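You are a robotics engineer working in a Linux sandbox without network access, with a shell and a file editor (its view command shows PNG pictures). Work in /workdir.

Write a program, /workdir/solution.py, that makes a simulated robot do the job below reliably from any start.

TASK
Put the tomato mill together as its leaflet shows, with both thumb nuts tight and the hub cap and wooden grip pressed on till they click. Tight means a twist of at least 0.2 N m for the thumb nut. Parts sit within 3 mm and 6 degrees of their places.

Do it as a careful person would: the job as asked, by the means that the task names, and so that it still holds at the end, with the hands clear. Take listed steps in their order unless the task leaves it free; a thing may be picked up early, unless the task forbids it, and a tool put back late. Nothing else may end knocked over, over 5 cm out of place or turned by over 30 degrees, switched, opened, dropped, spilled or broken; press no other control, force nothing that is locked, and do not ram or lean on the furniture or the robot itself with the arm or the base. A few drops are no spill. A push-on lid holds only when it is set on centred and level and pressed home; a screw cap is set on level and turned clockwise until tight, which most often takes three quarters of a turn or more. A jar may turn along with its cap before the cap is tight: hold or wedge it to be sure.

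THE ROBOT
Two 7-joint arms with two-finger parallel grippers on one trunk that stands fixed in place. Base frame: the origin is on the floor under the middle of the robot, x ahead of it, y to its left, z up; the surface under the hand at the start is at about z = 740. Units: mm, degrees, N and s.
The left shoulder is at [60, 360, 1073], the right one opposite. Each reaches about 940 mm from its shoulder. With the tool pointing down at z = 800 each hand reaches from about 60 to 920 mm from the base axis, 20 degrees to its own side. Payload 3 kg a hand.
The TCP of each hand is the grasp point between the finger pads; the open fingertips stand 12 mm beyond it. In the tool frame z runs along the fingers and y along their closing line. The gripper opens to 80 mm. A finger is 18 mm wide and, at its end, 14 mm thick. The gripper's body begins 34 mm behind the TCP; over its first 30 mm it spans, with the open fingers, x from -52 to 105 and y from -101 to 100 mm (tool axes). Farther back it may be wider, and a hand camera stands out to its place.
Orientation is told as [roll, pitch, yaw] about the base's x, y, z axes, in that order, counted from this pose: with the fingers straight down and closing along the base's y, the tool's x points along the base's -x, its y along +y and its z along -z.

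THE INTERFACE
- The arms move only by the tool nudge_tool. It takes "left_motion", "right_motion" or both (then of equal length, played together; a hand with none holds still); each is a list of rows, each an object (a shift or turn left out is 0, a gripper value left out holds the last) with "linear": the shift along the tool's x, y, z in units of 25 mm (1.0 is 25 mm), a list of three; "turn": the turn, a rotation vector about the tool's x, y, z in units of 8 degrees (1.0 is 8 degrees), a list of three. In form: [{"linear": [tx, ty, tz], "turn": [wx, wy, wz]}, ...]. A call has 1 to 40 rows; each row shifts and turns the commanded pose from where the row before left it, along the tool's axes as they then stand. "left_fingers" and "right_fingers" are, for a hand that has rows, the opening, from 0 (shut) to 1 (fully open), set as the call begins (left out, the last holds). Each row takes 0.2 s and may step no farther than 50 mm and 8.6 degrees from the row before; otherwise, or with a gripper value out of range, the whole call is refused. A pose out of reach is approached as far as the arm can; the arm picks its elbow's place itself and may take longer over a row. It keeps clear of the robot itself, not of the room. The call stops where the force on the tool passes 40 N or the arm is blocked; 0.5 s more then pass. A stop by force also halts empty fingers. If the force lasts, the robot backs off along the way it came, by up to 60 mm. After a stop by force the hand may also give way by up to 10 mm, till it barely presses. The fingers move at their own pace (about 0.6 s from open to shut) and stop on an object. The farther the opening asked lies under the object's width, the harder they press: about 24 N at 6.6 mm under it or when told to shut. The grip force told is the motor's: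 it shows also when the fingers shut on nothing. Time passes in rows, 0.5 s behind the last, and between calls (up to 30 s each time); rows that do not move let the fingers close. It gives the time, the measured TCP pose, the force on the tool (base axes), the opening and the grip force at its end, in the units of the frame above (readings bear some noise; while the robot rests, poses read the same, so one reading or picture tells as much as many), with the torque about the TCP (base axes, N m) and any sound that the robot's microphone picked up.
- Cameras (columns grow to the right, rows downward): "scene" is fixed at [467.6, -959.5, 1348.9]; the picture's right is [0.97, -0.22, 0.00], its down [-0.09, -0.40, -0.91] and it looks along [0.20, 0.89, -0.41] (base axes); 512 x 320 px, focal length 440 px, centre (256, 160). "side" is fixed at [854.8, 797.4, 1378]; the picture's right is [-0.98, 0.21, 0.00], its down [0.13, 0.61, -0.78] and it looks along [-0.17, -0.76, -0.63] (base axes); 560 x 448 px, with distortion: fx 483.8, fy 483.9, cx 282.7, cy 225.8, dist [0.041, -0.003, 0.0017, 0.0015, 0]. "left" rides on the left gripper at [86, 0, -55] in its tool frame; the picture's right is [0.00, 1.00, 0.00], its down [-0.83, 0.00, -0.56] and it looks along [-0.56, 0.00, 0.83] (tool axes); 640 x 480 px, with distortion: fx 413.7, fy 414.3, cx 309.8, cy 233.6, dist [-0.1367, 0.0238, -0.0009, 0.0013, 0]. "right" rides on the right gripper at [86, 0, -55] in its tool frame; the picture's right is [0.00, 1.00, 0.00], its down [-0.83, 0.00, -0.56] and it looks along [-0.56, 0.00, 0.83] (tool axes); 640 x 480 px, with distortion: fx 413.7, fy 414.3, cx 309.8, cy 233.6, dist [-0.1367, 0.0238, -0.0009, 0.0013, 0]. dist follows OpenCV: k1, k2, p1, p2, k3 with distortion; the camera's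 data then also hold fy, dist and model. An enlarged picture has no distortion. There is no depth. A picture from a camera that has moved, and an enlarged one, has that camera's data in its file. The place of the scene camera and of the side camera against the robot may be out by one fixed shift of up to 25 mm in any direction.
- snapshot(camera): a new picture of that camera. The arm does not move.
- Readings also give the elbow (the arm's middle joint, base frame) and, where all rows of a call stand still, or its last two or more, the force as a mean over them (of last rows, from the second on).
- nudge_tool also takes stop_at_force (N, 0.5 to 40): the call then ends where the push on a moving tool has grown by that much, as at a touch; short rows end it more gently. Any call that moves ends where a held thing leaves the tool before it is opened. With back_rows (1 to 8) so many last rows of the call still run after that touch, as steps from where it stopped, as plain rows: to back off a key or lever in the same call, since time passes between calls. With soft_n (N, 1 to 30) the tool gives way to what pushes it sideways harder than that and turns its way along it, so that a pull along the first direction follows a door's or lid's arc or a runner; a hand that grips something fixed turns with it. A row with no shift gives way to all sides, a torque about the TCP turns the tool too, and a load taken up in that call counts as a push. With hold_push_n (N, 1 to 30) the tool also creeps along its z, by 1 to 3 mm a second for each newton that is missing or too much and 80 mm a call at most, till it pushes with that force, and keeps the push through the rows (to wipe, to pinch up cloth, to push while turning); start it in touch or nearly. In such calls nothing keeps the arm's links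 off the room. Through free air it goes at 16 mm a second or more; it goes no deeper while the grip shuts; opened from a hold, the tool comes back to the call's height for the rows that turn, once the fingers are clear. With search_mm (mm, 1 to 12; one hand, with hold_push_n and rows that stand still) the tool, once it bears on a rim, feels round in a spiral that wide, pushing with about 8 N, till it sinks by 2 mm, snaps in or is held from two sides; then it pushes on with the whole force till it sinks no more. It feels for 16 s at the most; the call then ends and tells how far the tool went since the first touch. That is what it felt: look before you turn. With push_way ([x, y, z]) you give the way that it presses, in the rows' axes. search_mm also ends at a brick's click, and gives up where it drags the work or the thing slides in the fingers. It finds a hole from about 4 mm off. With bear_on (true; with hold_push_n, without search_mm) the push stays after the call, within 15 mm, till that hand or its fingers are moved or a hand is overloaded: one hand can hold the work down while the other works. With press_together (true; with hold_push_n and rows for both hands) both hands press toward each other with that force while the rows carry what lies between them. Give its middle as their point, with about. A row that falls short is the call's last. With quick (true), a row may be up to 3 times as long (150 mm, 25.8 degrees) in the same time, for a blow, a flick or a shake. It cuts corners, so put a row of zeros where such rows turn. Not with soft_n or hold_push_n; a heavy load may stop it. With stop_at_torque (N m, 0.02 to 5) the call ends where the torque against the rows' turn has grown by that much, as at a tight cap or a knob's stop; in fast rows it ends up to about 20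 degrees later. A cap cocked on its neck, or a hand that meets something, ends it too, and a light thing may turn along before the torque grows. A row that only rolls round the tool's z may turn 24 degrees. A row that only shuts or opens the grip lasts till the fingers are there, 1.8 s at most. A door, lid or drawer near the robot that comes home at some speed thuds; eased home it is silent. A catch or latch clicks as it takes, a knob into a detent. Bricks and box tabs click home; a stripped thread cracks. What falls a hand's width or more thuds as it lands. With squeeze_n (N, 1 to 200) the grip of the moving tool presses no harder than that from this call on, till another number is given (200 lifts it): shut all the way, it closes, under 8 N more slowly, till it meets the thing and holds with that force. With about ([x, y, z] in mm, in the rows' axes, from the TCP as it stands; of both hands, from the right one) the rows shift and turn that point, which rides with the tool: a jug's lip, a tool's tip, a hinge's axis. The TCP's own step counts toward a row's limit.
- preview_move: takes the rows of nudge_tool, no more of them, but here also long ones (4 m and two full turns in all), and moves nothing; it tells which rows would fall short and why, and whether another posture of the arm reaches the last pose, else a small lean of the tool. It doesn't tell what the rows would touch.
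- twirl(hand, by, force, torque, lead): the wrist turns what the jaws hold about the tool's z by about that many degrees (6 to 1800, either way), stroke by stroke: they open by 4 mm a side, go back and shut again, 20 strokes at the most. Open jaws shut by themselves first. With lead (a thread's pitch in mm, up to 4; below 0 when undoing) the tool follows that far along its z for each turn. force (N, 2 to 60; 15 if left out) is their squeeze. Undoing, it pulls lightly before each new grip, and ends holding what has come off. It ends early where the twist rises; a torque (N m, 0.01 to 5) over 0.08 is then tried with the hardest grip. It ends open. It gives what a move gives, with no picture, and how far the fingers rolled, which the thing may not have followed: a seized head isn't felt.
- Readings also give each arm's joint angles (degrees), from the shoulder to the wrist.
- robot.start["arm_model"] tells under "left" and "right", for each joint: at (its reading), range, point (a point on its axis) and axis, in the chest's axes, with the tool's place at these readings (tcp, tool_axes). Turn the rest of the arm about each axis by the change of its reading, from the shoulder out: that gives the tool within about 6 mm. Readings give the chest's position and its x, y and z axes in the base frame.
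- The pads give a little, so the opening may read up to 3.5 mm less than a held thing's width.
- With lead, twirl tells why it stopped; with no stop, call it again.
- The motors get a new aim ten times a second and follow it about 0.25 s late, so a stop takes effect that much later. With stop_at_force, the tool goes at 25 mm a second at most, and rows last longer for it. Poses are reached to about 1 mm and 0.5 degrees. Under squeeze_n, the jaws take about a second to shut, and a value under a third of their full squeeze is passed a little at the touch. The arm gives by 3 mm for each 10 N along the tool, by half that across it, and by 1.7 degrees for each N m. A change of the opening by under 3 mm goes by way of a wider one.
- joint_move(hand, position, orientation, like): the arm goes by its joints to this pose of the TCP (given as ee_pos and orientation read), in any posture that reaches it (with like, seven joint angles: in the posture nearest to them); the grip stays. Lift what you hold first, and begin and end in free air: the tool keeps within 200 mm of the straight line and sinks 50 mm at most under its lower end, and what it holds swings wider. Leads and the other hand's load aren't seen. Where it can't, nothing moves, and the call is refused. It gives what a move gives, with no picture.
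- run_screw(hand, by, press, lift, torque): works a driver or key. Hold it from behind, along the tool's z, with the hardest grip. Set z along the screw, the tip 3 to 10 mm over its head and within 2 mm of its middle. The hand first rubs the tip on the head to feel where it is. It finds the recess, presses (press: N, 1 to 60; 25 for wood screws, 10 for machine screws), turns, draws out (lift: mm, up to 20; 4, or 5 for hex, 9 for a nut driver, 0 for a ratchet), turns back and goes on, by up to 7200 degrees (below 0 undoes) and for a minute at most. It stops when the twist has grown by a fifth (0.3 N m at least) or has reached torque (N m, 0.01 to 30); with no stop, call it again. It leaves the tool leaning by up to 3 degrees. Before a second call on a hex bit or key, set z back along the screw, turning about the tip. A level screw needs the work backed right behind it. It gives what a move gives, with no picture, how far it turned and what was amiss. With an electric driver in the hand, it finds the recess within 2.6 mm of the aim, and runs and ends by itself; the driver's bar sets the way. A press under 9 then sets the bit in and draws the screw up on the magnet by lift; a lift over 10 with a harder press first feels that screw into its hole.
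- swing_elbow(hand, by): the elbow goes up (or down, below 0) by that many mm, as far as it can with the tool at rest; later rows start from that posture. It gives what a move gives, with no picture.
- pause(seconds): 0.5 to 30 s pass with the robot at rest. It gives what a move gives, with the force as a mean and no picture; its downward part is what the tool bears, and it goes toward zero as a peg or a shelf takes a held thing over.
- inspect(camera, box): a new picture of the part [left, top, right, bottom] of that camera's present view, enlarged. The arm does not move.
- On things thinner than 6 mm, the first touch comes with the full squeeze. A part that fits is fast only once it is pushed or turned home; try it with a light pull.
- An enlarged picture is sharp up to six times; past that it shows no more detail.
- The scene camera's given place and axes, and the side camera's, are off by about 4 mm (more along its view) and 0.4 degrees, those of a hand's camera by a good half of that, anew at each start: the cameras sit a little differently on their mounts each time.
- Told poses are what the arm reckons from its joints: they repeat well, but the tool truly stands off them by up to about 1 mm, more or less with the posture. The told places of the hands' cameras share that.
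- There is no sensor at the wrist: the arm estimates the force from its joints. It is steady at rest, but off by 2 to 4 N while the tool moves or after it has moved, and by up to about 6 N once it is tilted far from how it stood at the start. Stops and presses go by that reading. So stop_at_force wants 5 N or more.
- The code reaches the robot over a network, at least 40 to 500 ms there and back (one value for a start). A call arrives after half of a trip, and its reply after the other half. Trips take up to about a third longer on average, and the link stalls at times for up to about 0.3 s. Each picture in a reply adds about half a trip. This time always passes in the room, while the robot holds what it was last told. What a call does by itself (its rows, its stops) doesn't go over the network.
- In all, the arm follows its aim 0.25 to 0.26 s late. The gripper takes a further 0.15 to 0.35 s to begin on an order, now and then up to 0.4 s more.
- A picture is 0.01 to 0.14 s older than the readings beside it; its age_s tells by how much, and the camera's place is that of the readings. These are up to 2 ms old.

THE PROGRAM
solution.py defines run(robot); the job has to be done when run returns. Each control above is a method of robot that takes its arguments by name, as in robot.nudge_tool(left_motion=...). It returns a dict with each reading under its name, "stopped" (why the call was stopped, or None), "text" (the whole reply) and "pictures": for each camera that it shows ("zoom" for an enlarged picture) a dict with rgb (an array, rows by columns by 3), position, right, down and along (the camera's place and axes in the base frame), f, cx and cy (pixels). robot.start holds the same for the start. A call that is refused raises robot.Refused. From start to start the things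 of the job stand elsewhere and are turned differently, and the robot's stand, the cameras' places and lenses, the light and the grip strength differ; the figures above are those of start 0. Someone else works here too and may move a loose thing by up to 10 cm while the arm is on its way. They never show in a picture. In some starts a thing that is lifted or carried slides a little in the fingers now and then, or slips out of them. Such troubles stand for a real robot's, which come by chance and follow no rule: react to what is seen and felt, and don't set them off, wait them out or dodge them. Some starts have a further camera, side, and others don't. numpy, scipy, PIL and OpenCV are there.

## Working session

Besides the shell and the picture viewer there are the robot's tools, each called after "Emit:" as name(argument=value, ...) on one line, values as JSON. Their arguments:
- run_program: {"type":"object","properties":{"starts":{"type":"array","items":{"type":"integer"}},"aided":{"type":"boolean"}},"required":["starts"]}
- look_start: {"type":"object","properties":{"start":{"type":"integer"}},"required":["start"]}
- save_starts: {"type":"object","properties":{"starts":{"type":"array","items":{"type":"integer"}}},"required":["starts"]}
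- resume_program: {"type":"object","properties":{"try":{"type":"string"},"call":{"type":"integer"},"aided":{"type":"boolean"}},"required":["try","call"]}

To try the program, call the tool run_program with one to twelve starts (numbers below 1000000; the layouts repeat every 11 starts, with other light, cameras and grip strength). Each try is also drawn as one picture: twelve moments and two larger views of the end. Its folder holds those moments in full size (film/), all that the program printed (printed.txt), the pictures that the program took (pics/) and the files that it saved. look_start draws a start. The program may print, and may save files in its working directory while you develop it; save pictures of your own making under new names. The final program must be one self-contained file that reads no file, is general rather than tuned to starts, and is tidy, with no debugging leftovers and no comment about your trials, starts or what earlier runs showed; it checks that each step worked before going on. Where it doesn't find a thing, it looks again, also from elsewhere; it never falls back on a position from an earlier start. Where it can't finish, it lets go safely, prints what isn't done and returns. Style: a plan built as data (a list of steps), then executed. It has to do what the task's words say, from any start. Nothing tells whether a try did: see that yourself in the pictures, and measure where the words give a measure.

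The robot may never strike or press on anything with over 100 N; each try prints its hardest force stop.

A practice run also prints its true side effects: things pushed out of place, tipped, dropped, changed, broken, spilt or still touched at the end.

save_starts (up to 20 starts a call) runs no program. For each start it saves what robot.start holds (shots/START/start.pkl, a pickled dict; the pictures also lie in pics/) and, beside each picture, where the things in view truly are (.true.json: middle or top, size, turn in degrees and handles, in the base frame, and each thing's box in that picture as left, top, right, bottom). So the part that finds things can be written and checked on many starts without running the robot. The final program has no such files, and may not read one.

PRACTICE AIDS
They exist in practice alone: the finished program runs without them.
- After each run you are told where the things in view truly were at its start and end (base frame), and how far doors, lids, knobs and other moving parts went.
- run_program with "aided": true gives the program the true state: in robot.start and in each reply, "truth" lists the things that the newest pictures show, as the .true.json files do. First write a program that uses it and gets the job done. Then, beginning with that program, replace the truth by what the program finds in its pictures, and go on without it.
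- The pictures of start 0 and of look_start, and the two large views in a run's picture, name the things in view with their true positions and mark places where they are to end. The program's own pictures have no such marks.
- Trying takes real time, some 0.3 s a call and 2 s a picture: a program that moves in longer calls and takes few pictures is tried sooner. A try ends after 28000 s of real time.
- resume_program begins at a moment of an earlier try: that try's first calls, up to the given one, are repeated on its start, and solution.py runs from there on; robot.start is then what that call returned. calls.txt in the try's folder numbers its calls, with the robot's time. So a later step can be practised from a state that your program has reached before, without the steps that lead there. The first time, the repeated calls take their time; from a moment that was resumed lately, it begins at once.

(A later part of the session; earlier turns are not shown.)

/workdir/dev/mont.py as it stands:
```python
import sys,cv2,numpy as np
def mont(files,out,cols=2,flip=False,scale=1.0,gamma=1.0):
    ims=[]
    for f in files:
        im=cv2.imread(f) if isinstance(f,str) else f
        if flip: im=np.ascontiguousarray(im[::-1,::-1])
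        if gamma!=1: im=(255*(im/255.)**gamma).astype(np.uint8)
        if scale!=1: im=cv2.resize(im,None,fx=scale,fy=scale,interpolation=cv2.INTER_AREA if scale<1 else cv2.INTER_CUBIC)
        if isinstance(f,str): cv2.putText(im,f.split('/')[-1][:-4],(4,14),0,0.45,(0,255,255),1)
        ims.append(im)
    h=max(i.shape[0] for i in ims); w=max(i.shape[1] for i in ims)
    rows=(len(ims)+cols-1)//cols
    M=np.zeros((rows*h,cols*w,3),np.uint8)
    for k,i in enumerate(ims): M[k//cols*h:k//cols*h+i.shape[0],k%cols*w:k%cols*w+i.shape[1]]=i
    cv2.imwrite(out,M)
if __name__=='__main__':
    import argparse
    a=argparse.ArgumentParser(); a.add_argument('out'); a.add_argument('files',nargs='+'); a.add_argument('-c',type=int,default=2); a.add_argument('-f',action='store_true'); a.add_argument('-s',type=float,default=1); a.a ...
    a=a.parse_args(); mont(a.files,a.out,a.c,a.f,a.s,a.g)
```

```bash
cd /workdir; cat src/g_bench.py src/h_planning.py
```

```text
# ---------------------------------------------------------------- what is known of the table

AREA = (480, -400), (990, 520)      # the part of the table that the hands may get to
NOTHING = np.zeros((0, 3))


class Bench:
    """The parts, the bare table top and whatever else lies on it."""

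    def __init__(self):
        self.parts = [Part(kind) for kind in KINDS for _ in range(2 if kind in ("nut", "sleeve") else 1)]
        self.stand = self.parts[0]
        self.stand.fitted = True
        self.mill = pose(turn=(0, 0, -90))      # the stand's last known pose, its x to the robot's right
        self.clutter, self.inland = NOTHING, None

    def known(self, but=()):
        return [part for part in self.parts if part.pose is not None and part not in but
                and not (part.fitted and self.stand.pose is None)]

    def loose(self, but=()):
        return [part for part in self.known(but) if not part.fitted]

    def missing(self):
        return [part for part in self.parts if part.pose is None]

    def fitted(self, kind):
        return next(part for part in self.parts if part.fitted and part.kind == kind)

    def bodies(self, but=()):
        return [(part.shape, part.pose) for part in self.known(but)]

    def mill_bodies(self):
        return self.bodies(self.loose())

    def relief(self, but=()):
        return Relief(np.vstack([self.clutter] + [part.points() for part in self.known(but)]))

    def put(self, part, T):
        """Note a part's pose; what is fitted to the stand goes along with it."""
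        if part is self.stand:
            T = max(part.alike(T), key=lambda U: U[:3, 0] @ self.mill[:3, 0])
            for other in self.parts[1:]:
                if other.fitted:
                    other.pose = T @ inverse(self.mill) @ other.pose
            self.mill = T
        part.pose = T

    def refit(self, part, views, T=None):
        """Fit a part that lies still, or the mill as a whole, near a pose."""
        T = part.pose if T is None else T
        level = abs(T[2, 2]) > 0.999
        spread = (3, 3, 0.4, *[0.05 if level else 1.5] * 2, 5 if part.period or not level else 0)
        riders = [other for other in self.parts if part.fitted and other.fitted and other is not part]
        bodies = [(part.shape, T)] + [(other.shape, T @ inverse(self.mill) @ other.pose) for other in riders]
        result = fit(bodies, views, spread, self.bodies([part] + riders))
        if level:
            result = result._replace(pose=nudged(T, (result.pose - T)[:3, 3] * (1, 1, 0),
                                                 turn_of(result.pose @ inverse(T)) * Z))
        return result

    def recheck(self, views):
        """See whether things are still where they were; returns those that are gone."""
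        gone = []
        for part in self.loose() + [self.stand] * (self.stand.pose is not None):
            if any(view.within(view.project(part.middle()), 25) for view in views):
                result = self.refit(part, views)
                if result.shown > 0.45 and result.quality < 0.3:
                    gone.append(part)
                elif result.shown > 0.3 and result.good and flat((result.pose - part.pose)[:3, 3]) > 3:
                    self.put(part, result.pose)
        for part in gone:
            part.pose = None
        return gone

    def search(self, views):
        """Look for the missing parts: first standing as they should, then lying any other way."""
        sweeps = {cell: Sweep(views, *AREA, cell) for cell in (1.5, 3)}
        for upright in (True, False):
            for part in self.missing():
                sweep, rests = sweeps[3 if part.shape.radius > 70 else 1.5], part.rest_poses()
                guesses = [guess for rest, period in (rests[:1] if upright else rests)
                           for guess in sweep.guesses(part.shape, rest, period, self.bodies(), 3 if part.shape.radius > 70 else 6)]
                results = [(self.refit(part, views, T), score) for score, T in guesses]
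                results = [(result.quality + 0.3 * score, result) for result, score in results
                           if result.quality > (0.42 if upright else 0.4) and result.shown > 0.3 and score > 0.5]
                if results:
                    T = max(results, key=lambda pair: pair[0])[1].pose
                    if part.kind == "bowl":     # only its faint ears tell how it is turned
                        turns = [self.refit(part, views, nudged(T, turn=(0, 0, angle))) for angle in range(0, 180, 7)]
                        T = max(turns, key=lambda result: result.quality).pose
                    self.put(part, T)

    def read_table(self, views):
        """Map the bare table top, and take what is neither table nor part for something to keep off."""
        sweep = Sweep(views, *AREA, 3)
        plain, odd = np.zeros((2, *sweep.shape))
        for view, spots, shown in sweep.warps(9):
            unexplained = np.ones(view.free.shape, np.uint8)
            for part in self.known():
                outline = view.project(part.points(), keep=True)
                cv2.fillConvexPoly(unexplained, cv2.convexHull(np.round(outline).astype(np.int32)), 0)
            shown = shown * cv2.remap(cv2.erode(unexplained, None, iterations=5), spots, None, cv2.INTER_NEAREST)
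            colours = view.sample(spots)
            level = np.log((colours.mean(-1) + 6) / (view.grey.mean() + 6))
            rough = cv2.morphologyEx(level, cv2.MORPH_GRADIENT, np.ones((3, 3), np.uint8))
            bare = (view.tone(colours, "steel") > 0.4) & (level > -0.7) & (level < 0.45) & (rough < 0.25)
            plain, odd = plain + shown * bare, odd + shown * ~bare
        patches = ndimage.label(ndimage.binary_opening(plain > odd, iterations=2))[0]
        table = sweep.places(np.argwhere(patches == np.argmax(np.bincount(patches[patches > 0]))))
        around = np.vstack([part.points()[::20] + 60 * way for part in self.known() for way in (X, -X, 0.5 * Y, -Y)])
        self.inland = np.minimum(Relief.inland(table), Relief.inland(around) + 15)
        patches = ndimage.label(ndimage.binary_opening((odd >= plain) & (odd > 0), np.ones((3, 3))))[0]
        things = (patches > 0) & (np.bincount(patches.ravel())[patches] > 120)
        places = sweep.places(np.argwhere(ndimage.binary_closing(things, iterations=3)))
        places = places[self.inland[Relief.cells(places)] > 8]
        self.clutter = np.c_[places, np.full(len(places), TABLE + 28)]


# ---------------------------------------------------------------- choosing ways, grasps and places

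HIGH = TABLE + 215      # an empty hand travels at least this high


def route(hand, goal, relief):
    """Poses that lead to a point over the goal: high for an empty hand, as low as is clear for a loaded one."""
    body = hand_points(hand.width)[::2]
    if hand.held:
        body = np.vstack([body, hand.held.points(hand.grasp)])
    pace, berth, margin, floor = (25, 14, 14, TABLE) if hand.held else (42, 24, 25, HIGH)
    straight = [hand.aim] + hand.line(hand.aim, goal, 5, 2)
    aside = np.cross(unit((goal - hand.aim)[:3, 3] * (1, 1, 0)), Z)
    best = np.inf, None
    for detour in (0, 50, -50, 100, -100) if hand.held else (0,):
        via = [nudged(straight[len(straight) // 2], detour * aside)] if detour else []
        ends = [raised(T, TABLE - T[2, 3]) for T in [hand.aim] + via + [goal]]
        poses = ends[:1] + sum((hand.line(a, b, pace) for a, b in zip(ends, ends[1:])), [])
        heights = np.array([max(TABLE + margin - relief.gap(apply(T, body), berth), floor) for T in poses])
        heights[-1] = max(heights[-1], goal[2, 3])
        heights = ndimage.maximum_filter1d(heights, 3)
        heights = np.minimum(np.maximum.accumulate(heights), np.maximum.accumulate(heights[::-1])[::-1])
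        if not hand.held:
            heights = np.maximum(heights, np.linspace(hand.aim[2, 3], goal[2, 3], len(poses)))
        poses = [raised(T, height - TABLE) for T, height in zip(poses, heights)]
        cost = (heights - TABLE).sum() + 2 * abs(detour) + 1e4 * sum(np.isinf(hand.strain(T)) for T in poses[1:-1])
        best = min(best, (cost, poses), key=lambda pair: pair[0])
    return best[1]


def backed(tool):
    """The pose from which the fingers slide onto a part."""
    return tool @ pose((0, 0, -18))


def awkwardness(hand, tool, width, relief):
    """How hard it is for the hand to take hold, or let go, in this pose; infinite where it can't."""
    lean = 180 - tilt_of(tool)
    cost = 0.4 * lean + hand.strain(tool) if lean < 72 else np.inf
    for T in (tool, backed(tool))[:1 + (lean > 10)]:
        if cost < np.inf:
            cost += relief.crowding(T, width + SPARE) / (1 + (lean > 10))
    return cost


def holds(hand, part, T, relief, fitting=False):
    """The grasps by which the hand can pick the part up from the pose T, the easiest first.

    For fitting, only those count that leave the tool upright, or as near to it as the part allows.
    """
    found = []
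    for U in [T] + [part.turned_over(T)] * part.flips:
        for grasp in part.grasps:
            tool = U @ grasp.pose
            upright = grasp.pose[2, 2] < -0.99 or part.kind == "bowl"
            if tool[2, 2] < -0.69 and abs(tool[2, 1]) < 0.14 + abs(grasp.pose[2, 1]) and (upright or not fitting):
                cost = grasp.cost + awkwardness(hand, tool, grasp.width, relief)
                if cost < np.inf:
                    found.append((cost + 0.03 * abs(hand.yaw(tool) - hand.yaw(hand.aim)), grasp, U))
    return sorted(found, key=lambda hold: hold[0])


def tipped(up, towards_up, most):
    """The rotation that turns the direction up onto towards_up, by at most so many degrees."""
    angle = np.degrees(np.arccos(np.clip(up @ towards_up, -1, 1)))
    return pose(turn=unit(np.cross(up, towards_up) + 1e-7 * Y) * min(angle, most))


def set_downs(part, grasp, rank):
    """Tool poses over the origin that stand a part, held so, on the table in its rest of that rank.

    Each comes with the pose that the part then settles in. It may be let go leaning a little.
    """
    up = grasp[:3, :3] @ part.rests[rank]
    if part.period == 0 and abs(part.rests[rank][2]) < 0.5:
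        up = unit(-Z + grasp[2, 2] * grasp[:3, 2] + 1e-6 * X)
    elif part.flips:
        up = up * -np.sign(up[2])
    for lean in (0, 6, 11, 16):
        tool = tipped(apply(tipped(up, -Z, lean), up), Z, 180)
        tool = raised(tool, TABLE - part.shape.bottom(tool @ grasp))
        if apply(tool, hand_points(part.width + SPARE))[:, 2].min() > TABLE + 1 and tool[2, 2] < -0.35:
            settled = tipped(tool[:3, :3] @ up, Z, 180)
            return [(tool, part.resting(nudged(tool @ grasp, turn=turn_of(settled))))]
    return []


class Places:
    """The free spots of the table where a part may be left for the left hand."""

    def __init__(self, bench, part, left, reserved):
        self.part, self.left, self.inland = part, left, bench.inland
        self.relief = bench.relief([part])
        self.relief.gap(part.shape.cloud, 4)
        heights = self.relief.heights[4] - TABLE
        heights[Relief.cells(reserved)] = np.maximum(heights[Relief.cells(reserved)], 1)
        room = [Relief.CELL * cv2.distanceTransform((heights < level).astype(np.uint8), cv2.DIST_L2, 3) for level in (0.5, 45)]
        self.room = np.minimum(room[0] * (0.65 if part.shape.high[2] > 45 else 1), room[1] * 0.6)
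        spots = Relief.LOW + Relief.CELL * (np.argwhere((self.inland > 25)[::5, ::5]) * 5 + 0.5)
        self.spots = spots[np.linalg.norm(spots - left.shoulder[:2], axis=1) < 800]

    def best(self, hand, start, grasp, rank):
        """Where to put the part that the hand holds so in the pose start: cost, tool pose and part pose."""
        options = []
        for tool, settled in set_downs(self.part, grasp, rank):
            for angle in range(0, 360, 30):
                turn = pose(turn=(0, 0, angle + yaw_of(start) - yaw_of(tool)))
                footprint = self.part.points(turn @ settled)[::len(self.part.shape.cloud) // 60 + 1, :2]
                cells = Relief.cells(self.spots[:, None] + footprint)
                room, inland = self.room[cells].min(1), self.inland[cells].min(1)
                costs = (0.12 * np.linalg.norm(self.spots - start[:2, 3], axis=1) + 0.15 * abs(wrap(angle))
                         + 2.5 * np.maximum(32 - room, 0) + 0.8 * np.maximum(60 - inland, 0))
                options += [(costs[i], pose((*self.spots[i], 0)) @ turn, tool, settled)
                            for i in np.flatnonzero((room > 4) & (inland > 18))
                            if np.linalg.norm(self.spots[i] - self.left.shoulder[:2]) < 760]
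        best, tried = (np.inf, None, None), 0
        for cost, move, tool, settled in sorted(options, key=lambda option: option[0])[:2500]:
            if cost >= best[0] or tried > 25:
                break
            tool, settled = move @ tool, move @ settled
            cost += awkwardness(hand, tool, self.part.width, self.relief) + 0.1 * abs(hand.yaw(tool) - hand.yaw(start))
            if cost < best[0]:
                tried += 1
                again = holds(self.left, self.part, settled, self.relief, fitting=rank == 0)
                if again and cost + again[0][0] < best[0]:
                    best = cost + again[0][0], tool, settled
        return best


def lookout(hand, other, targets, bodies, relief):
    """A pose from which the hand's camera sees the targets, across the other hand's line of sight.

    Each target is a set of points with the bodies, besides the given ones, that may hide them.
    """
    focus = np.mean([points.mean(0) for points, _ in targets], 0)
    across = heading(focus - apply(other.tool, CAMERA[:3, 3]))
    crowd = cKDTree(apply(other.tool, hand_points(other.width)))
    options = []
    for azimuth, dip, distance in itertools.product(range(15, 100, 12), (16, 27, 38), (270, 350)):
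        way = towards(azimuth) * np.cos(np.radians(dip)) - Z * np.sin(np.radians(dip))
        tool = tool_pose((0, 0, 0), azimuth, np.cross(towards(azimuth), Z) * (56 - dip))
        eye = focus - distance * way
        tool = nudged(tool, eye - apply(tool, CAMERA[:3, 3]))
        body = apply(tool, hand_points(80)[::3])
        if hand.strain(tool) < 15 and relief.gap(body, 24) > 20 and crowd.query(body, distance_upper_bound=60)[0].min() > 55:
            shown = min(in_sight(points, eye, bodies + more).mean() for points, more in targets)
            options.append(((0.05 + shown) * abs(np.sin(np.radians(azimuth - across))) / np.sqrt(distance), tool))
    return max(options, key=lambda option: option[0], default=(0, None))[1]
```

```bash
cd /workdir; cat src/i_job.py
```

```text
# ---------------------------------------------------------------- the job

# A part goes on its guide, at a place in the guide's frame. It first meets the mill entry mm above that
# place and is let go drop mm above it. Where it catches, it is rubbed round and twisted by so many degrees.
Step = namedtuple("Step", "action kind guide at entry drop twist", defaults=(None, None, 0, 0, 0))
PLAN = [
    Step("draw_near", "stand"),
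    Step("set_in", "cup", "stand", (0, 0, 18), 4),
    Step("set_in", "bowl", "stand", (0, 0, 78), 53, twist=0.6),
    Step("set_in", "sieve", "bowl", (0, 0, 3), 20),
    Step("set_in", "spindle", "sieve", (0, 0, 3), 28),
    Step("set_in", "sleeve", "stand", (POST, 0, 128), 48),
    Step("set_in", "sleeve", "stand", (-POST, 0, 128), 48),
    Step("set_in", "spring", "spindle", (0, 0, 24), 78, drop=9),
    Step("set_in", "bridge", "stand", (0, 0, 150), 36, twist=0.6),
    Step("screw_on", "nut", "stand", (POST, 0, 162), 14, drop=7),
    Step("screw_on", "nut", "stand", (-POST, 0, 162), 14, drop=7),
    Step("set_in", "crank", "spindle", (0, 0, 81.5), 21, twist=7),
    Step("press_on", "cap", "spindle", (0, 0, 94), 8),
    Step("press_on", "grip", "crank", (CRANK, 0, 12), 16),
]
TRIES = 6           # for each step
TIGHT = 0.3         # N m
# Where the hands look from: over the near half of the table, and then down on its far half.
SURVEYS = [[(side, tool_pose((640, y, 1040), 0, (0, 8, 0))) for side, y in ((0, 300), (0, 130), (1, -20), (1, -190))],
           [(side, tool_pose((x, y, 1030), yaw, (0, -30, 0)))
            for side, x, y, yaw in ((0, 810, 340, -175), (0, 790, 130, -180), (1, 760, 0, 190), (1, 790, -200, 180))]]


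class Job:
    def __init__(self, robot):
        readings = dict(robot.start)
        self.hands = self.left, self.right = [Hand(robot, name, readings) for name in ("left", "right")]
        self.bench, self.refused = Bench(), robot.Refused
        self.placed = {}        # the part that each step has put on the mill

    # ------------------------------------------------------------ moving and looking

    def other(self, hand):
        return self.right if hand is self.left else self.left

    def travel(self, hand, goal, opening=None):
        """Bring the hand over the goal."""
        options = {} if opening is None else {hand.name + "_fingers": min(opening / 80, 1.0)}
        poses = route(hand, goal, self.bench.relief([hand.held]))
        if options and hand.aim[2, 3] < poses[0][2, 3] - 20:
            hand.move(poses[:1])
        hand.move(poses, 25 if hand.held else 45, **options)

    def park(self, hand):
        if np.linalg.norm((hand.aim - hand.home)[:3, 3]) > 30:
            self.travel(hand, hand.home, 80)

    def look(self, hand, points=None):
        view = hand.look(points)
        view.blockers = self.other(hand).bodies()
        return view

    def survey(self):
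        """Look the table over from above; look again from elsewhere while a part is missing."""
        views = []
        for stops in SURVEYS:
            for side, goal in stops:
                hand = self.hands[side]
                self.park(self.other(hand))
                self.travel(hand, goal, 80)
                views.append(self.look(hand))
            for hand in self.hands:
                if hand.grey is None:
                    self.calibrate(hand, [view for view in views if view.hand == hand.name])
            self.bench.recheck(views)
            self.bench.search(views)
            if not self.bench.missing():
                break
        if self.bench.inland is None and self.bench.stand.pose is not None:
            self.bench.read_table(views[:4])

    def calibrate(self, hand, views):
        mount, found = find_mount(views)
        hand.mount, hand.grey = mount if found > 0.65 else CAMERA, np.mean([table_grey(view) for view in views], 0)
        for view in views:
            view.grey = hand.grey
            view.mount_at(hand.mount)

    def look_round(self, hand):
        gone = self.bench.recheck([self.look(hand)])
        if gone:
            raise Trouble("the " + " and the ".join(part.kind for part in gone) + " can't be seen where last found")

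    def look_close(self, hand, part):
        result = self.bench.refit(part, [self.look(hand, part.points())])
        if not result.good:
            part.pose = None
            raise Trouble(f"the {part.kind} can't be seen where last found")
        self.bench.put(part, result.pose)

    def see_held(self, hand, view):
        """Find how the part sits in the fingers; it may have slid down in them."""
        part = hand.held
        sag = 1.5 if part.width < 6 else 0.6
        spread = (1, sag * 0.6, 3, sag, 2.5, 1.5 if part.period else 0)
        results = [(fit([(part.shape, raised(hand.tool @ hand.grasp, -slid))], [view], spread, self.bench.bodies([part]),
                        (4, 1.5, 1), hand.tool), slid) for slid in (0, 5, 10)]
        result = max(results, key=lambda pair: pair[0].quality - 0.006 * pair[1])[0]
        if result.good:
            hand.grasp = inverse(hand.tool) @ result.pose
        return result.good

    # ------------------------------------------------------------ picking up and putting down

    def pick(self, hand, part, grasp, start):
        """Pick a part up by a grasp planned for it in the pose start."""
        part.pose = start
        ready = raised(backed(start @ grasp.pose), 27)
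        self.park(self.other(hand))
        self.travel(hand, ready, grasp.width + SPARE)
        self.look_round(hand)
        hand.move([raised(backed(part.pose @ grasp.pose), 27)])
        self.look_close(hand, part)
        tool = part.pose @ grasp.pose
        hand.move([raised(backed(tool), 27), raised(backed(tool), 8)], 12)
        hand.feel(backed(tool), 9, 5) or hand.feel(tool, 9, 5)
        if np.linalg.norm((hand.aim - tool)[:3, 3]) > 2.5:
            hand.move([backed(hand.aim)], 10)
            raise Trouble(f"the fingers met something on their way to the {part.kind}")
        hand.fingers(0)
        if abs(hand.width - grasp.width) > 3:
            hand.fingers(grasp.width + SPARE)
            hand.move([backed(hand.aim)], 10)
            raise Trouble(f"the fingers closed to {hand.width} mm on the {part.kind}")
        hand.held, hand.grasp = part, inverse(grasp.pose)
        hand.move([raised(hand.aim, 14)], 7)
        self.see_held(hand, self.look(hand, part.points(hand.tool @ hand.grasp)))

    def let_go(self, hand):
        """Open the fingers and draw them back; the part is taken to stay where it is."""
        part, hand.held = hand.held, None
        part.pose = hand.tool @ hand.grasp
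        hand.fingers(part.width + SPARE)
        hand.move([backed(hand.aim), raised(backed(hand.aim), 27)], 10)

    def set_down(self, hand, reserved=NOTHING):
        """Leave the held part on a free spot, the right way up if that can be done."""
        part = hand.held
        places = Places(self.bench, part, self.left, reserved)
        options = (places.best(hand, hand.aim, hand.grasp, rank) for rank in range(len(part.rests)))
        _, tool, settled = next((option for option in options if option[1] is not None), (0, None, None))
        if tool is None:
            raise Trouble(f"there is no free spot for the {part.kind}")
        self.travel(hand, raised(tool, 12))
        hand.move([raised(tool, 12)], 20)
        if not hand.feel(raised(tool, -6)):
            raise Trouble(f"the {part.kind} didn't meet the table")
        hand.feel(raised(hand.aim, 0.5), 20)
        self.let_go(hand)
        part.pose = settled

    def plan_shift(self, part, reserved):
        """A hand and a hold by which the part can be taken to a free spot, as near upright as may be."""
        places, relief = Places(self.bench, part, self.left, reserved), self.bench.relief([part])
        choices = [(cost, hand, grasp, T) for hand in self.hands for cost, grasp, T in holds(hand, part, part.pose, relief)]
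        choices.sort(key=lambda choice: choice[0])
        for rank in range(len(part.rests)):
            found, tried = [], 0
            for cost, hand, grasp, T in choices:
                if tried < 8 and set_downs(part, inverse(grasp.pose), rank) and self.gets_there(hand, T @ grasp.pose):
                    tried += 1
                    found.append((cost + places.best(hand, T @ grasp.pose, inverse(grasp.pose), rank)[0], hand, grasp, T))
                    if len(found) >= 3 and min(choice[0] for choice in found) < np.inf:
                        break
            best = min(found, key=lambda choice: choice[0], default=(np.inf,))
            if best[0] < np.inf:
                return best[1:]
        return None

    def gets_there(self, hand, tool):
        easy = hand.strain(tool) == 0 and tilt_of(tool) > 150
        return easy or hand.can_follow([raised(hand.aim, max(HIGH - hand.aim[2, 3], 0)),
                                        raised(backed(tool), HIGH - tool[2, 3]), backed(tool), tool])

    def in_the_way(self, part):
        """The fewest loose parts that keep the hands from this one, and the room that the hand needs."""
        fixed = self.bench.relief(self.bench.loose())
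        near = [(other, Relief(other.points())) for other in self.bench.loose([part])
                if flat(other.middle() - part.middle()) < 180 + other.shape.radius]
        options = []
        for hand in self.hands:
            for cost, grasp, T in holds(hand, part, part.pose, fixed)[:60]:
                tool = T @ grasp.pose
                others = [other for other, relief in near if awkwardness(hand, tool, grasp.width, relief) == np.inf]
                if others and (part.upright() or any(set_downs(part, inverse(grasp.pose), rank)
                                                     for rank in range(len(part.rests) - 1))):
                    room = apply(tool, hand_points(grasp.width + SPARE))
                    options.append((cost + 100 * len(others), others, room[room[:, 2] < TABLE + 60]))
        return min(options, key=lambda option: option[0], default=(0, [], NOTHING))[1:]

    def shift(self, part, reserved=NOTHING, depth=0):
        """Take a part to a free spot within the left hand's reach, first clearing what is in the way."""
        plan = self.plan_shift(part, reserved)
        if plan is None and depth < 3:
            others, room = self.in_the_way(part)
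            for other in others:
                self.shift(other, np.vstack([reserved, room]), depth + 1)
            plan = self.plan_shift(part, reserved) if others else None
        if plan is None:
            raise Trouble(f"neither hand can get at the {part.kind}")
        self.pick(plan[0], part, *plan[1:])
        self.set_down(plan[0], reserved)

    # ------------------------------------------------------------ putting a part on the mill

    def seat(self, step):
        return self.bench.fitted(step.guide).pose @ pose(step.at)

    def plan_fit(self, part, step):
        """The easiest way for the left hand to take the part to its seat: cost, grasp, start and seat turn."""
        hand, relief, seat = self.left, self.bench.relief([part]), self.seat(step)
        best, costs = (np.inf,), {}
        if not part.upright():
            return best
        for cost, grasp, T in holds(hand, part, part.pose, relief, fitting=True):
            for angle in range(0, 360, part.period or 15):
                tool = raised(seat @ pose(turn=(0, 0, angle)) @ grasp.pose, step.drop)
                key = tuple(np.round(tool[:3], 1).ravel())
                if key not in costs:
                    costs[key] = (awkwardness(hand, tool, grasp.width, relief) + hand.strain(raised(tool, step.entry + 14))
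                                  + 0.3 * abs(wrap(yaw_of(tool) + 40)))
                total = cost + costs[key] + 0.08 * abs(hand.yaw(tool) - hand.yaw(T @ grasp.pose))
                best = min(best, (total + 0.02 * flat((T - seat)[:3, 3]), grasp, T, angle), key=lambda option: option[0])
        return best

    def fetch(self, step):
        """Get a part for this step into the left hand; tells the turn with which it is to sit."""
        for _ in range(5):
            parts = [part for part in self.bench.loose() if part.kind == step.kind]
            if not parts:
                raise Trouble(f"no {step.kind} can be found")
            plan, part = min(((self.plan_fit(part, step), part) for part in parts), key=lambda pair: pair[0][0])
            if plan[0] < np.inf:
                self.pick(self.left, part, plan[1], plan[2])
                return plan[3]
            self.shift(max(parts, key=lambda part: (part.upright(), -flat(part.middle() - self.left.shoulder))))
        raise Trouble(f"the {step.kind} can't be brought to hand")

    def contact(self, step, part):
        """A test for points that lie near the last stretch of the part's way to its seat."""
        tree = cKDTree(np.vstack([part.points(raised(self.seat(step), height))
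                                  for height in np.linspace(step.drop, step.entry, 4)]))
        return lambda points: tree.query(points, distance_upper_bound=22)[0] < 22

    def watch(self, step, part):
        """Send the right hand to where it sees the part and its guide from the side."""
        guide, held = self.bench.fitted(step.guide), (part.shape, self.left.tool @ self.left.grasp)
        spots = guide.points()[self.contact(step, part)(guide.points())]
        spots = spots[spots[:, 2] > spots[:, 2].max() - 25]
        targets = [(spots[::len(spots) // 40 + 1], [held]),
                   (part.points(held[1])[::len(part.shape.cloud) // 40 + 1], [(guide.shape, guide.pose)])]
        bodies = self.bench.bodies(self.bench.loose() + [guide]) + self.left.bodies()
        tool = lookout(self.right, self.left, targets, bodies, self.bench.relief([part]))
        if tool is not None:
            self.travel(self.right, tool, 80)
            self.right.move([tool])
        return [self.left] + [self.right] * (tool is not None)

    def views_of(self, step, part, T, watchers):
        """Close views of the part at about T and of its guide, each shifted so that the guide lies as believed."""
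        guide, near = self.bench.fitted(step.guide), self.contact(step, part)
        points = np.vstack([part.points(T), guide.points()[near(guide.points())]])
        points = np.vstack([points + 12 * way for way in (X, -X, Y, -Y, Z, -2 * Z)])
        views = [self.look(hand, points) for hand in watchers]
        if self.left.held:
            self.see_held(self.left, views[0])
            T = self.left.tool @ self.left.grasp
        cover, kept = [(part.shape, T)], []
        for view in views:
            mill = sorted(self.bench.mill_bodies(), key=lambda body: body[0] is not guide.shape)
            whole = fit(mill, [view], (2.5, 2.5, 0.3 if view is views[0] else 2, 0, 0, 0.4), cover, (7, 2.5, 1.2))
            if whole.edges < 0.3 and view is views[0]:
                raise Trouble("the mill can't be seen where last found")
            if view is views[0]:
                move = whole.pose @ inverse(guide.pose)
                self.bench.put(self.bench.stand, raised(move @ self.bench.mill, TABLE - (move @ self.bench.mill)[2, 3]))
                mill = sorted(self.bench.mill_bodies(), key=lambda body: body[0] is not guide.shape)
                if guide is not self.bench.stand:
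                    own = fit(mill[:1], [view], (1, 1, 0.3, 0, 0, 5 if guide.period else 0), cover + mill[1:], (4, 1.5, 1))
                    guide.pose = own.pose if own.good else guide.pose
            else:
                view.shift(guide.pose @ inverse(whole.pose))
            close = fit([(guide.shape, guide.pose)], [view], (1, 1, 0.7, 0, 0, 0.3), cover + mill[1:], (2.5, 1, 0.7),
                        near=self.contact(step, part))
            if close.edges > 0.35:
                view.shift(guide.pose @ inverse(close.pose))
            if whole.edges >= 0.3:
                kept.append(view)
        return kept, T

    def gap(self, part, T, goal):
        """How far the part in the pose T stands above the goal at most, and how far beside it."""
        off = part.points(T) - part.points(goal)
        beside = np.linalg.norm(off[:, :2], axis=1).max() if part.period else flat((T - goal)[:3, 3])
        return off[:, 2].max(), beside

    def line_up(self, step, watchers):
        """Measure the held part against its guide, so that the grasp tells the tool's pose for the seat."""
        hand, part = self.left, self.left.held
        views, T = self.views_of(step, part, hand.tool @ hand.grasp, watchers)
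        small = part.shape.radius < 30
        spread = (1.5, 1.5, 2, 0.4 if small else 1, 1.2, 1 if part.period else 0)
        result = fit([(part.shape, T)], views, spread, self.bench.mill_bodies(), (3, 1.2, 0.8), hand.tool)
        return inverse(hand.tool) @ (result.pose if result.good else T)

    def lower(self, step, goal):
        """Lower the tool to the goal, rubbing the part free where it catches; tells how far it is short."""
        hand, rubs, last = self.left, 0, np.inf
        while True:
            hand.feel(raised(goal, -2.5 if step.kind != "spring" else 0))
            short = hand.tool[2, 3] - goal[2, 3]
            rubs, last = rubs + 1 if last - short < 2 else 0, short
            if short < 1.8 or rubs > 1 or "snap" in hand.heard:
                return short
            middle, radius = raised(goal, short - 2.5), 1.5 + 0.6 * rubs
            hand.follow([nudged(middle, radius * towards(angle), Z * step.twist * np.sin(np.radians(2 * angle)))
                         for angle in range(0, 360, 24)] + [middle] * 2)

    def bring_on(self, step):
        """Carry the step's part over its seat and lower it there; the left hand still holds it."""
        hand, turn = self.left, pose(turn=(0, 0, self.fetch(step)))
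        part, hover = hand.held, step.entry - step.drop + 7
        goal = lambda: raised(self.seat(step) @ turn, step.drop)
        over = raised(goal(), hover + 6) @ inverse(hand.grasp)
        self.travel(hand, over)
        hand.move([over], 12)
        watchers, hand.heard = self.watch(step, part), ""
        for attempt in range(5):
            grasp = self.line_up(step, watchers)
            above, beside = self.gap(part, hand.tool @ grasp, goal())
            if above < (4 if step.action == "press_on" else 2) and beside < 2.7:
                return watchers
            if attempt < 4:
                tool = goal() @ inverse(grasp)
                height = min(hand.tool[2, 3] - tool[2, 3] + 3, hover) if attempt < 3 else hover
                if attempt:
                    hand.feel(raised(hand.aim, max(tool[2, 3] + height - hand.aim[2, 3], 1)), 12)
                    hand.aim = hand.tool
                hand.move([raised(tool, height)], 4)
                if attempt == 0:
                    hand.move([raised(tool, height - 3)], 2)
                self.lower(step, tool)
        raise Trouble(f"the {part.kind} doesn't go home")

    def confirm(self, step, part, watchers):
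        """See that the part, let go, sits in its place, and note it as fitted."""
        seat = self.seat(step)
        seat = min(part.alike(seat)[:360 // (part.period or 15)], key=lambda T: np.linalg.norm((T - part.pose)[:3, :3]))
        views, _ = self.views_of(step, part, seat, watchers)
        spread = (1.5, 1.5, 2, 1.5, 1.5, 4 if part.period else 0)
        heights = [0] + list(np.arange(5, step.entry + 5, 5))
        results = [(fit([(part.shape, raised(seat, height))], views, spread, self.bench.mill_bodies(), (3.5, 1.2, 0.8)), height)
                   for height in heights]
        result = max(results, key=lambda pair: pair[0].quality + 0.08 * (pair[1] == 0))[0]
        above, beside = self.gap(part, result.pose, seat)
        if result.quality < 0.25 or above > 2.8 or beside > 3.5:
            part.pose = result.pose if result.good else None
            raise Trouble(f"the {part.kind} isn't seen sitting in its place")
        turn = turn_of(result.pose @ inverse(seat))[2] if part.period else 0
        part.pose = nudged(self.seat(step), (result.pose - seat)[:3, 3] * (1, 1, 0), turn * Z)
        part.fitted, self.placed[step] = True, part

    # ------------------------------------------------------------ the steps

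    def draw_near(self, step):
        """Slide the stand, by its ring, to where the left hand can work upright over both posts."""
        hand, stand = self.left, self.bench.stand
        for _ in range(6):
            posts = apply(stand.pose, [(POST, 0, 0), (-POST, 0, 0)])
            if max(flat(post - hand.shoulder) for post in posts) < 784:
                return
            options = []
            for angle in heading(hand.shoulder - stand.middle()) + np.arange(-48, 49, 12):
                way = towards(angle)
                far = next(d for d in range(5, 400) if d > 300 or max(flat(p + d * way - hand.shoulder) for p in posts) < 778)
                swept = np.vstack([stand.points() + way * d for d in np.linspace(0, far, 6)])
                tree = cKDTree(swept[:, :2])
                others = [part for part in self.bench.loose() if tree.query(part.points()[:, :2])[0].min() < 9]
                blocked = len(self.bench.clutter) and tree.query(self.bench.clutter[:, :2])[0].min() < 9
                for flip in (90, -90):
                    tool = tool_pose(stand.pose[:3, 3] + 45.1 * way + 31 * Z, angle + flip)
                    cost = awkwardness(hand, raised(tool, 5), 4, self.bench.relief()) + 1e4 * blocked
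                    options.append((cost + far + sum(50 + part.shape.radius for part in others), tool, far * way, others, swept))
            cost, tool, way, others, swept = min(options, key=lambda option: option[0])
            if cost > 1e4:
                raise Trouble("the stand can't be slid nearer")
            if others:
                self.shift(others[0], swept)
            else:
                self.drag(inverse(stand.pose) @ tool, way)
        raise Trouble("the stand doesn't come near enough")

    def drag(self, grasp, way):
        hand, stand = self.left, self.bench.stand
        self.park(self.right)
        self.travel(hand, raised(stand.pose @ grasp, 60), 22)
        self.look_round(hand)
        hand.move([raised(stand.pose @ grasp, 60)])
        self.look_close(hand, stand)
        tool = stand.pose @ grasp
        hand.move([raised(tool, 60), raised(tool, 10)], 15)
        hand.feel(raised(tool, -6))
        if abs(hand.tool[2, 3] - tool[2, 3]) < 3:
            hand.feel(raised(hand.aim, 0.8), 20)
            hand.fingers(0)
            if 2 < hand.width < 7:
                hand.feel(nudged(hand.aim, way), 25, 4)
            hand.fingers(22)
        self.bench.put(stand, nudged(stand.pose, (hand.tool - tool)[:3, 3] * (1, 1, 0)))
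        hand.move([raised(hand.aim, 60)], 15)
        self.travel(hand, hand.aim)
        views = [self.look(hand)]
        turns = [self.bench.refit(stand, views, nudged(stand.pose, turn=angle * Z)) for angle in (0, -4, 4)]
        result = max(turns, key=lambda result: result.quality)
        if not result.good:
            stand.pose = None
            raise Trouble("the stand can't be seen where it was slid to")
        self.bench.put(stand, result.pose)

    def set_in(self, step):
        watchers, part = self.bring_on(step), self.left.held
        self.let_go(self.left)
        self.confirm(step, part, watchers)

    def press_on(self, step):
        hand = self.left
        watchers, part = self.bring_on(step), hand.held
        for force in (12, 20, 30):
            if "snap" not in hand.heard:
                hand.feel(raised(hand.aim, -12), force, 1.5)
        if "snap" not in hand.heard:
            raise Trouble(f"the {part.kind} doesn't click")
        self.let_go(hand)
        self.confirm(step, part, watchers)

    def screw_on(self, step):
        hand = self.left
        self.bring_on(step)
        part, hand.held = hand.held, None
        part.pose = hand.tool @ hand.grasp
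        hand.fingers(part.width + 8)
        self.park(self.right)
        hand.move([tool_pose(part.pose[:3, 3] + 15 * Z, yaw_of(hand.aim))], 3)
        for _ in range(5):
            reply = hand.call("twirl", hand=hand.name, by=1800, force=15, torque=TIGHT, lead=1.25)
            hand.aim = hand.tool
            if reply["stopped"]:
                break
        hand.move([raised(hand.aim, 45)], 10)
        self.confirm(step, part, [hand])

    # ------------------------------------------------------------ carrying the plan out

    def clear_hands(self):
        for hand in self.hands:
            if hand.held:
                self.park(self.other(hand))
                self.set_down(hand)

    def carry_out(self, step):
        for attempt in range(TRIES):
            try:
                if attempt or self.bench.inland is None:
                    self.clear_hands()
                    self.survey()
                if self.bench.stand.pose is None:
                    raise Trouble("the stand can't be found")
                getattr(self, step.action)(step)
                return True
            except (Trouble, self.refused) as trouble:
                print(f"{step.kind}: {trouble}")
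        return False

    def finish(self):
        for hand in self.hands[::-1]:
            self.park(hand)


def run(robot):
    job = Job(robot)
    undone = list(itertools.dropwhile(job.carry_out, PLAN))
    job.finish()
    print("Not done: " + ", ".join(step.kind for step in undone) if undone else "The mill is put together.")
```

```bash
cd /workdir; cat dev/vt.py dev/v8.py; ls runs | tail -8; ls runs/016_start0 | head -20; sed -n 1,60p dev/base1.py
```

```text
import sys,json,glob,os,time,pickle
src=''.join(open(f).read() for f in sorted(glob.glob('/workdir/src/[a-z]_*.py')))
exec(compile(src,'src','exec'))
sys.path.insert(0,'/workdir/dev')
from mont import mont
R0=np.diag([-1.,1.,-1.])
def loadview(path,hand,opening,mount=CAMERA,grey=None):
    j=json.load(open(path+'.json')); j['rgb']=cv2.imread(path+'.png')[:,:,::-1]
    C=np.eye(4); U,_,V=np.linalg.svd(np.array([j['right'],j['down'],j['along']]).T); C[:3,:3]=U@V; C[:3,3]=j['position']
    told=CAMERA.copy(); told[:3,3]={'left':(85.8,0,-54.2),'right':(85.7,0,-53.3)}[hand]
    v=View(j,hand,C@inverse(told),opening,mount,grey)
    if grey is None: v.grey=np.array([118,114,104.])
    return v
def draw(view,bodies,crop=None,out=400,gamma=0.8,others=()):
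    im=(255*(view.image/255)**gamma).astype(np.uint8)[:,:,::-1].copy(); allp=[]
    for shape,T in bodies:
        p,w=shape.outline(apply(inverse(T),view.eye)); p=apply(T,p); p=p[view.sees(p,list(bodies)+list(others))]; allp.append(view.project(p))
    allp=np.vstack(allp)
    if len(allp)==0: return np.zeros((out,out,3),np.uint8)
    lo,hi=allp.min(0),allp.max(0); c=(lo+hi)/2; h=max(hi-lo)/2*1.15+4
    s=out/(2*h); M=np.array([[-s,0,out/2+s*c[0]],[0,-s,out/2+s*c[1]]])
    im=cv2.warpAffine(im,M,(out,out),flags=cv2.INTER_CUBIC)
    for q in allp@M[:,:2].T+M[:,2]: cv2.circle(im,(int(q[0]*16),int(q[1]*16)),12,(0,255,0),-1,cv2.LINE_AA,4)
    return im
def survey(s,h): return [f[:-4] for f in sorted(glob.glob(f'/workdir/runs/008_start{s}/pics/*_{h}.png'))[1:3]]
def drawfingers(v,m):
    im=(255*(v.image/255)**.6).astype(np.uint8)[:,:,::-1].copy(); im=cv2.resize(im,None,fx=2,fy=2,interpolation=cv2.INTER_CUBIC); v.mount_at(m)
    for a,b in FINGER_EDGES:
        for s in (1,-1):
            p=(np.linspace(a,b,10)+(0,v.opening/2,0))*(1,s,1)
            for q in (v.project(apply(v.tool,p))+0.5)*2-0.5: cv2.circle(im,(int(q[0]*16),int(q[1]*16)),16,(0,255,0),-1,cv2.LINE_AA,4)
    return np.hstack([im[640:,60:380],im[640:,860:1180]])
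KIND={'mill stand':'stand','catch cup':'cup','mill bowl':'bowl','sieve disc':'sieve','paddle spindle':'spindle','steel spring':'spring','bridge bar':'bridge','spacer sleeve':'sleeve','crank arm':'crank','thumb nut':'nut','hub cap':'cap','wooden grip':'grip'}
def truepose(t):
    k=KIND[t['name']]; T=pose((t['centre'][0],t['centre'][1],t['foot_top_z'][0]),(0,0,t['yaw']))
    if k=='crank': T=T@pose((-22,0,0))
    if k=='spindle': T=T@pose((3.2,2.9,0))
    return k,T
def truths(s):
    out={}
    for f in glob.glob(f'/workdir/shots/{s}/pics/*.true.json'):
        for t in json.load(open(f))['things']:
            if t['name'] in KIND: out[(t['name'],tuple(t['centre']))]=truepose(t)
    return sorted(out.values(),key=lambda x:(x[0],x[1][1,3]))
def surveyviews(s):
    views=[]
    for h in ('left','right'):
        vs=[loadview(p,h,79.9) for p in survey(s,h)]; m,f=find_mount(vs)
        for v in vs: v.mount_at(m); v.mount=m; v.mscore=f
        views+=vs
    return views
def mounts0():
    v=surveyviews(0); return {'left':v[0].mount,'right':v[2].mount}
def spindlefix(T): return T
def sviews(s):
    vs=surveyviews(s)
    for pair in (vs[:2],vs[2:]):
        g=np.mean([table_grey(v) for v in pair],0)
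        for v in pair: v.grey=g
    return vs
exec(open('/workdir/dev/vt.py').read())
ims=[]
for s in map(int,sys.argv[1:]):
    views=sviews(s); TT=truths(s); t0=time.time(); b=Bench(); b.search(views); t1=time.time(); b.read_table(views); t2=time.time()
    print(s,'%.1f %.1f'%(t1-t0,t2-t1),[p.kind for p in b.missing()],max(min(flat((p.pose-U)[:3,3]) for k,U in TT if k==p.kind) for p in b.known()), [(p.kind) for p in b.known() if p.pose[2,2]<.99],[(p.kind,round(wrap(heading(p.pose[:3,0])-heading(U[:3,0]),p.period),1)) for p in b.known() for k,U in TT if k==p.kind and p.period],[p.kind for v in views for p in b.recheck([v])],'%.1f'%(time.time()-t2))
    r=b.relief(); r.gap(np.zeros((1,3)),2); h=r.heights[2]-740
    im=np.dstack([np.clip(b.inland*6,0,120),np.clip(h*8,0,255),np.clip(h*1.4,0,255)]).astype(np.uint8)[::-1,::-1].copy(); ims.append(im)
mont(ims,'v/%s.png'%sys.argv[1],3)
009_start0
010_start0
011_start0
012_start0
013_start0
014_start0
015_start0
016_start0
calls.txt
film
film.png
pics
printed.txt
solution.py
def path(a,h,poses,**k):
    p,R=a.cmd[h]; rows=[]
    for p1,R1 in poses:
        rows.append({'linear':(R.T@(p1-p)/25).tolist(),'turn':(np.degrees(Rot.from_matrix(R.T@R1).as_rotvec())/8).tolist()}); p,R=p1,R1
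    a.last=a.r.nudge_tool(**{h+'_motion':rows},**k)
    a.cmd[h]=a.pose(h) if a.last['stopped'] else (p,R)
    show(a,h,'path')
def show(a,h,tag):
    r=a.last; print(tag,r[h+'_ee_pos'],r[h+'_orientation'],r[h+'_force'],r[h+'_torque'],r[h+'_width'],(r['stopped'] or '')[:90],[(k,v) for k,v in r.items() if 'sound' in k or 'hear' in k])
def go(s,h,p1,R1,fingers=None,step=45,**k):
    rows=s.rows(h,p1,R1,step)
    for i in range(0,len(rows),40):
        a={h+'_motion':rows[i:i+40]}
        if fingers is not None: a[h+'_fingers']=fingers
        s.last=s.r.nudge_tool(**a,**k)
        if s.last['stopped']: break
    s.cmd[h]=((s.pose(h)[0],R1) if s.last['stopped'] else (np.array(p1,float),R1))
    if s.last['stopped']: show(s,h,'STOP')
Arm.go=go
def grip(a,h,f):
    a.last=a.r.nudge_tool(**{h+'_motion':[{},{},{}],h+'_fingers':f}); show(a,h,'grip')
def shot(a,h,P,size=90):
    p=a.r.snapshot(camera=h)['pictures'][h]; zoom(a.r,h,p,P,size)
def things(robot):
    T={}
    for c in ('side','scene'):
        for t in robot.snapshot(camera=c)['truth']:
            if t['centre'] not in [x['centre'] for x in T.get(t['name'],[])]: T.setdefault(t['name'],[]).append(t)
    return T
def tell(robot,*names):
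    T=things(robot)
    for n in names: print('  TRUE',[(n,t['centre'],t['yaw'],t['tilt'],t['foot_top_z']) for t in T.get(n,[])])
    return T
def pick(a,h,p,R,w,up=1000,pic=True):
    p=np.array(p,float)
    a.go(h,at(a.cmd[h][0],max(up,a.cmd[h][0][2])),a.cmd[h][1]); a.go(h,at(p,up),R,min(1,w/80)); a.go(h,p+[0,0,50],R)
    if pic: shot(a,h,p)
    a.go(h,p,R,step=8); grip(a,h,0); a.go(h,p+[0,0,30],R,step=8)
    if pic: shot(a,h,p+[0,0,22])
def put(a,h,p,R,w,up):
    p=np.array(p,float)
    a.go(h,at(a.cmd[h][0],up),a.cmd[h][1],step=25); a.go(h,at(p,up),R,step=25); a.go(h,p+[0,0,5],R,step=20); a.go(h,p-[0,0,4],R,step=1.5,stop_at_force=6); grip(a,h,min(1,w/80)); a.go(h,at(p,1000),R)
def insert(a,h,p,R):
    p=np.array(p,float)
    for k in range(4):
        a.go(h,p-[0,0,3],R,step=2,stop_at_force=6)
        z=a.last[h+'_ee_pos'][2]
        if z<p[2]+2: return
        q=at(p,z-3); rad=1.5+0.5*k
        path(a,h,[(q+rad*u(t),R) for t in range(0,360,30)]+[(q,R)]*2)
def go(s,h,p1,R1,fingers=None,step=45,**k):
    p0=s.cmd[h][0]; p1=np.array(p1,float)
    rows=s.rows(h,p1,R1,step)
    for i in range(0,len(rows),40):
        a={h+'_motion':rows[i:i+40]}
        if fingers is not None: a[h+'_fingers']=fingers
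        s.last=s.r.nudge_tool(**a,**k)
        if s.last['stopped']: break
    m=s.pose(h)[0]
    if s.last['stopped']:
```

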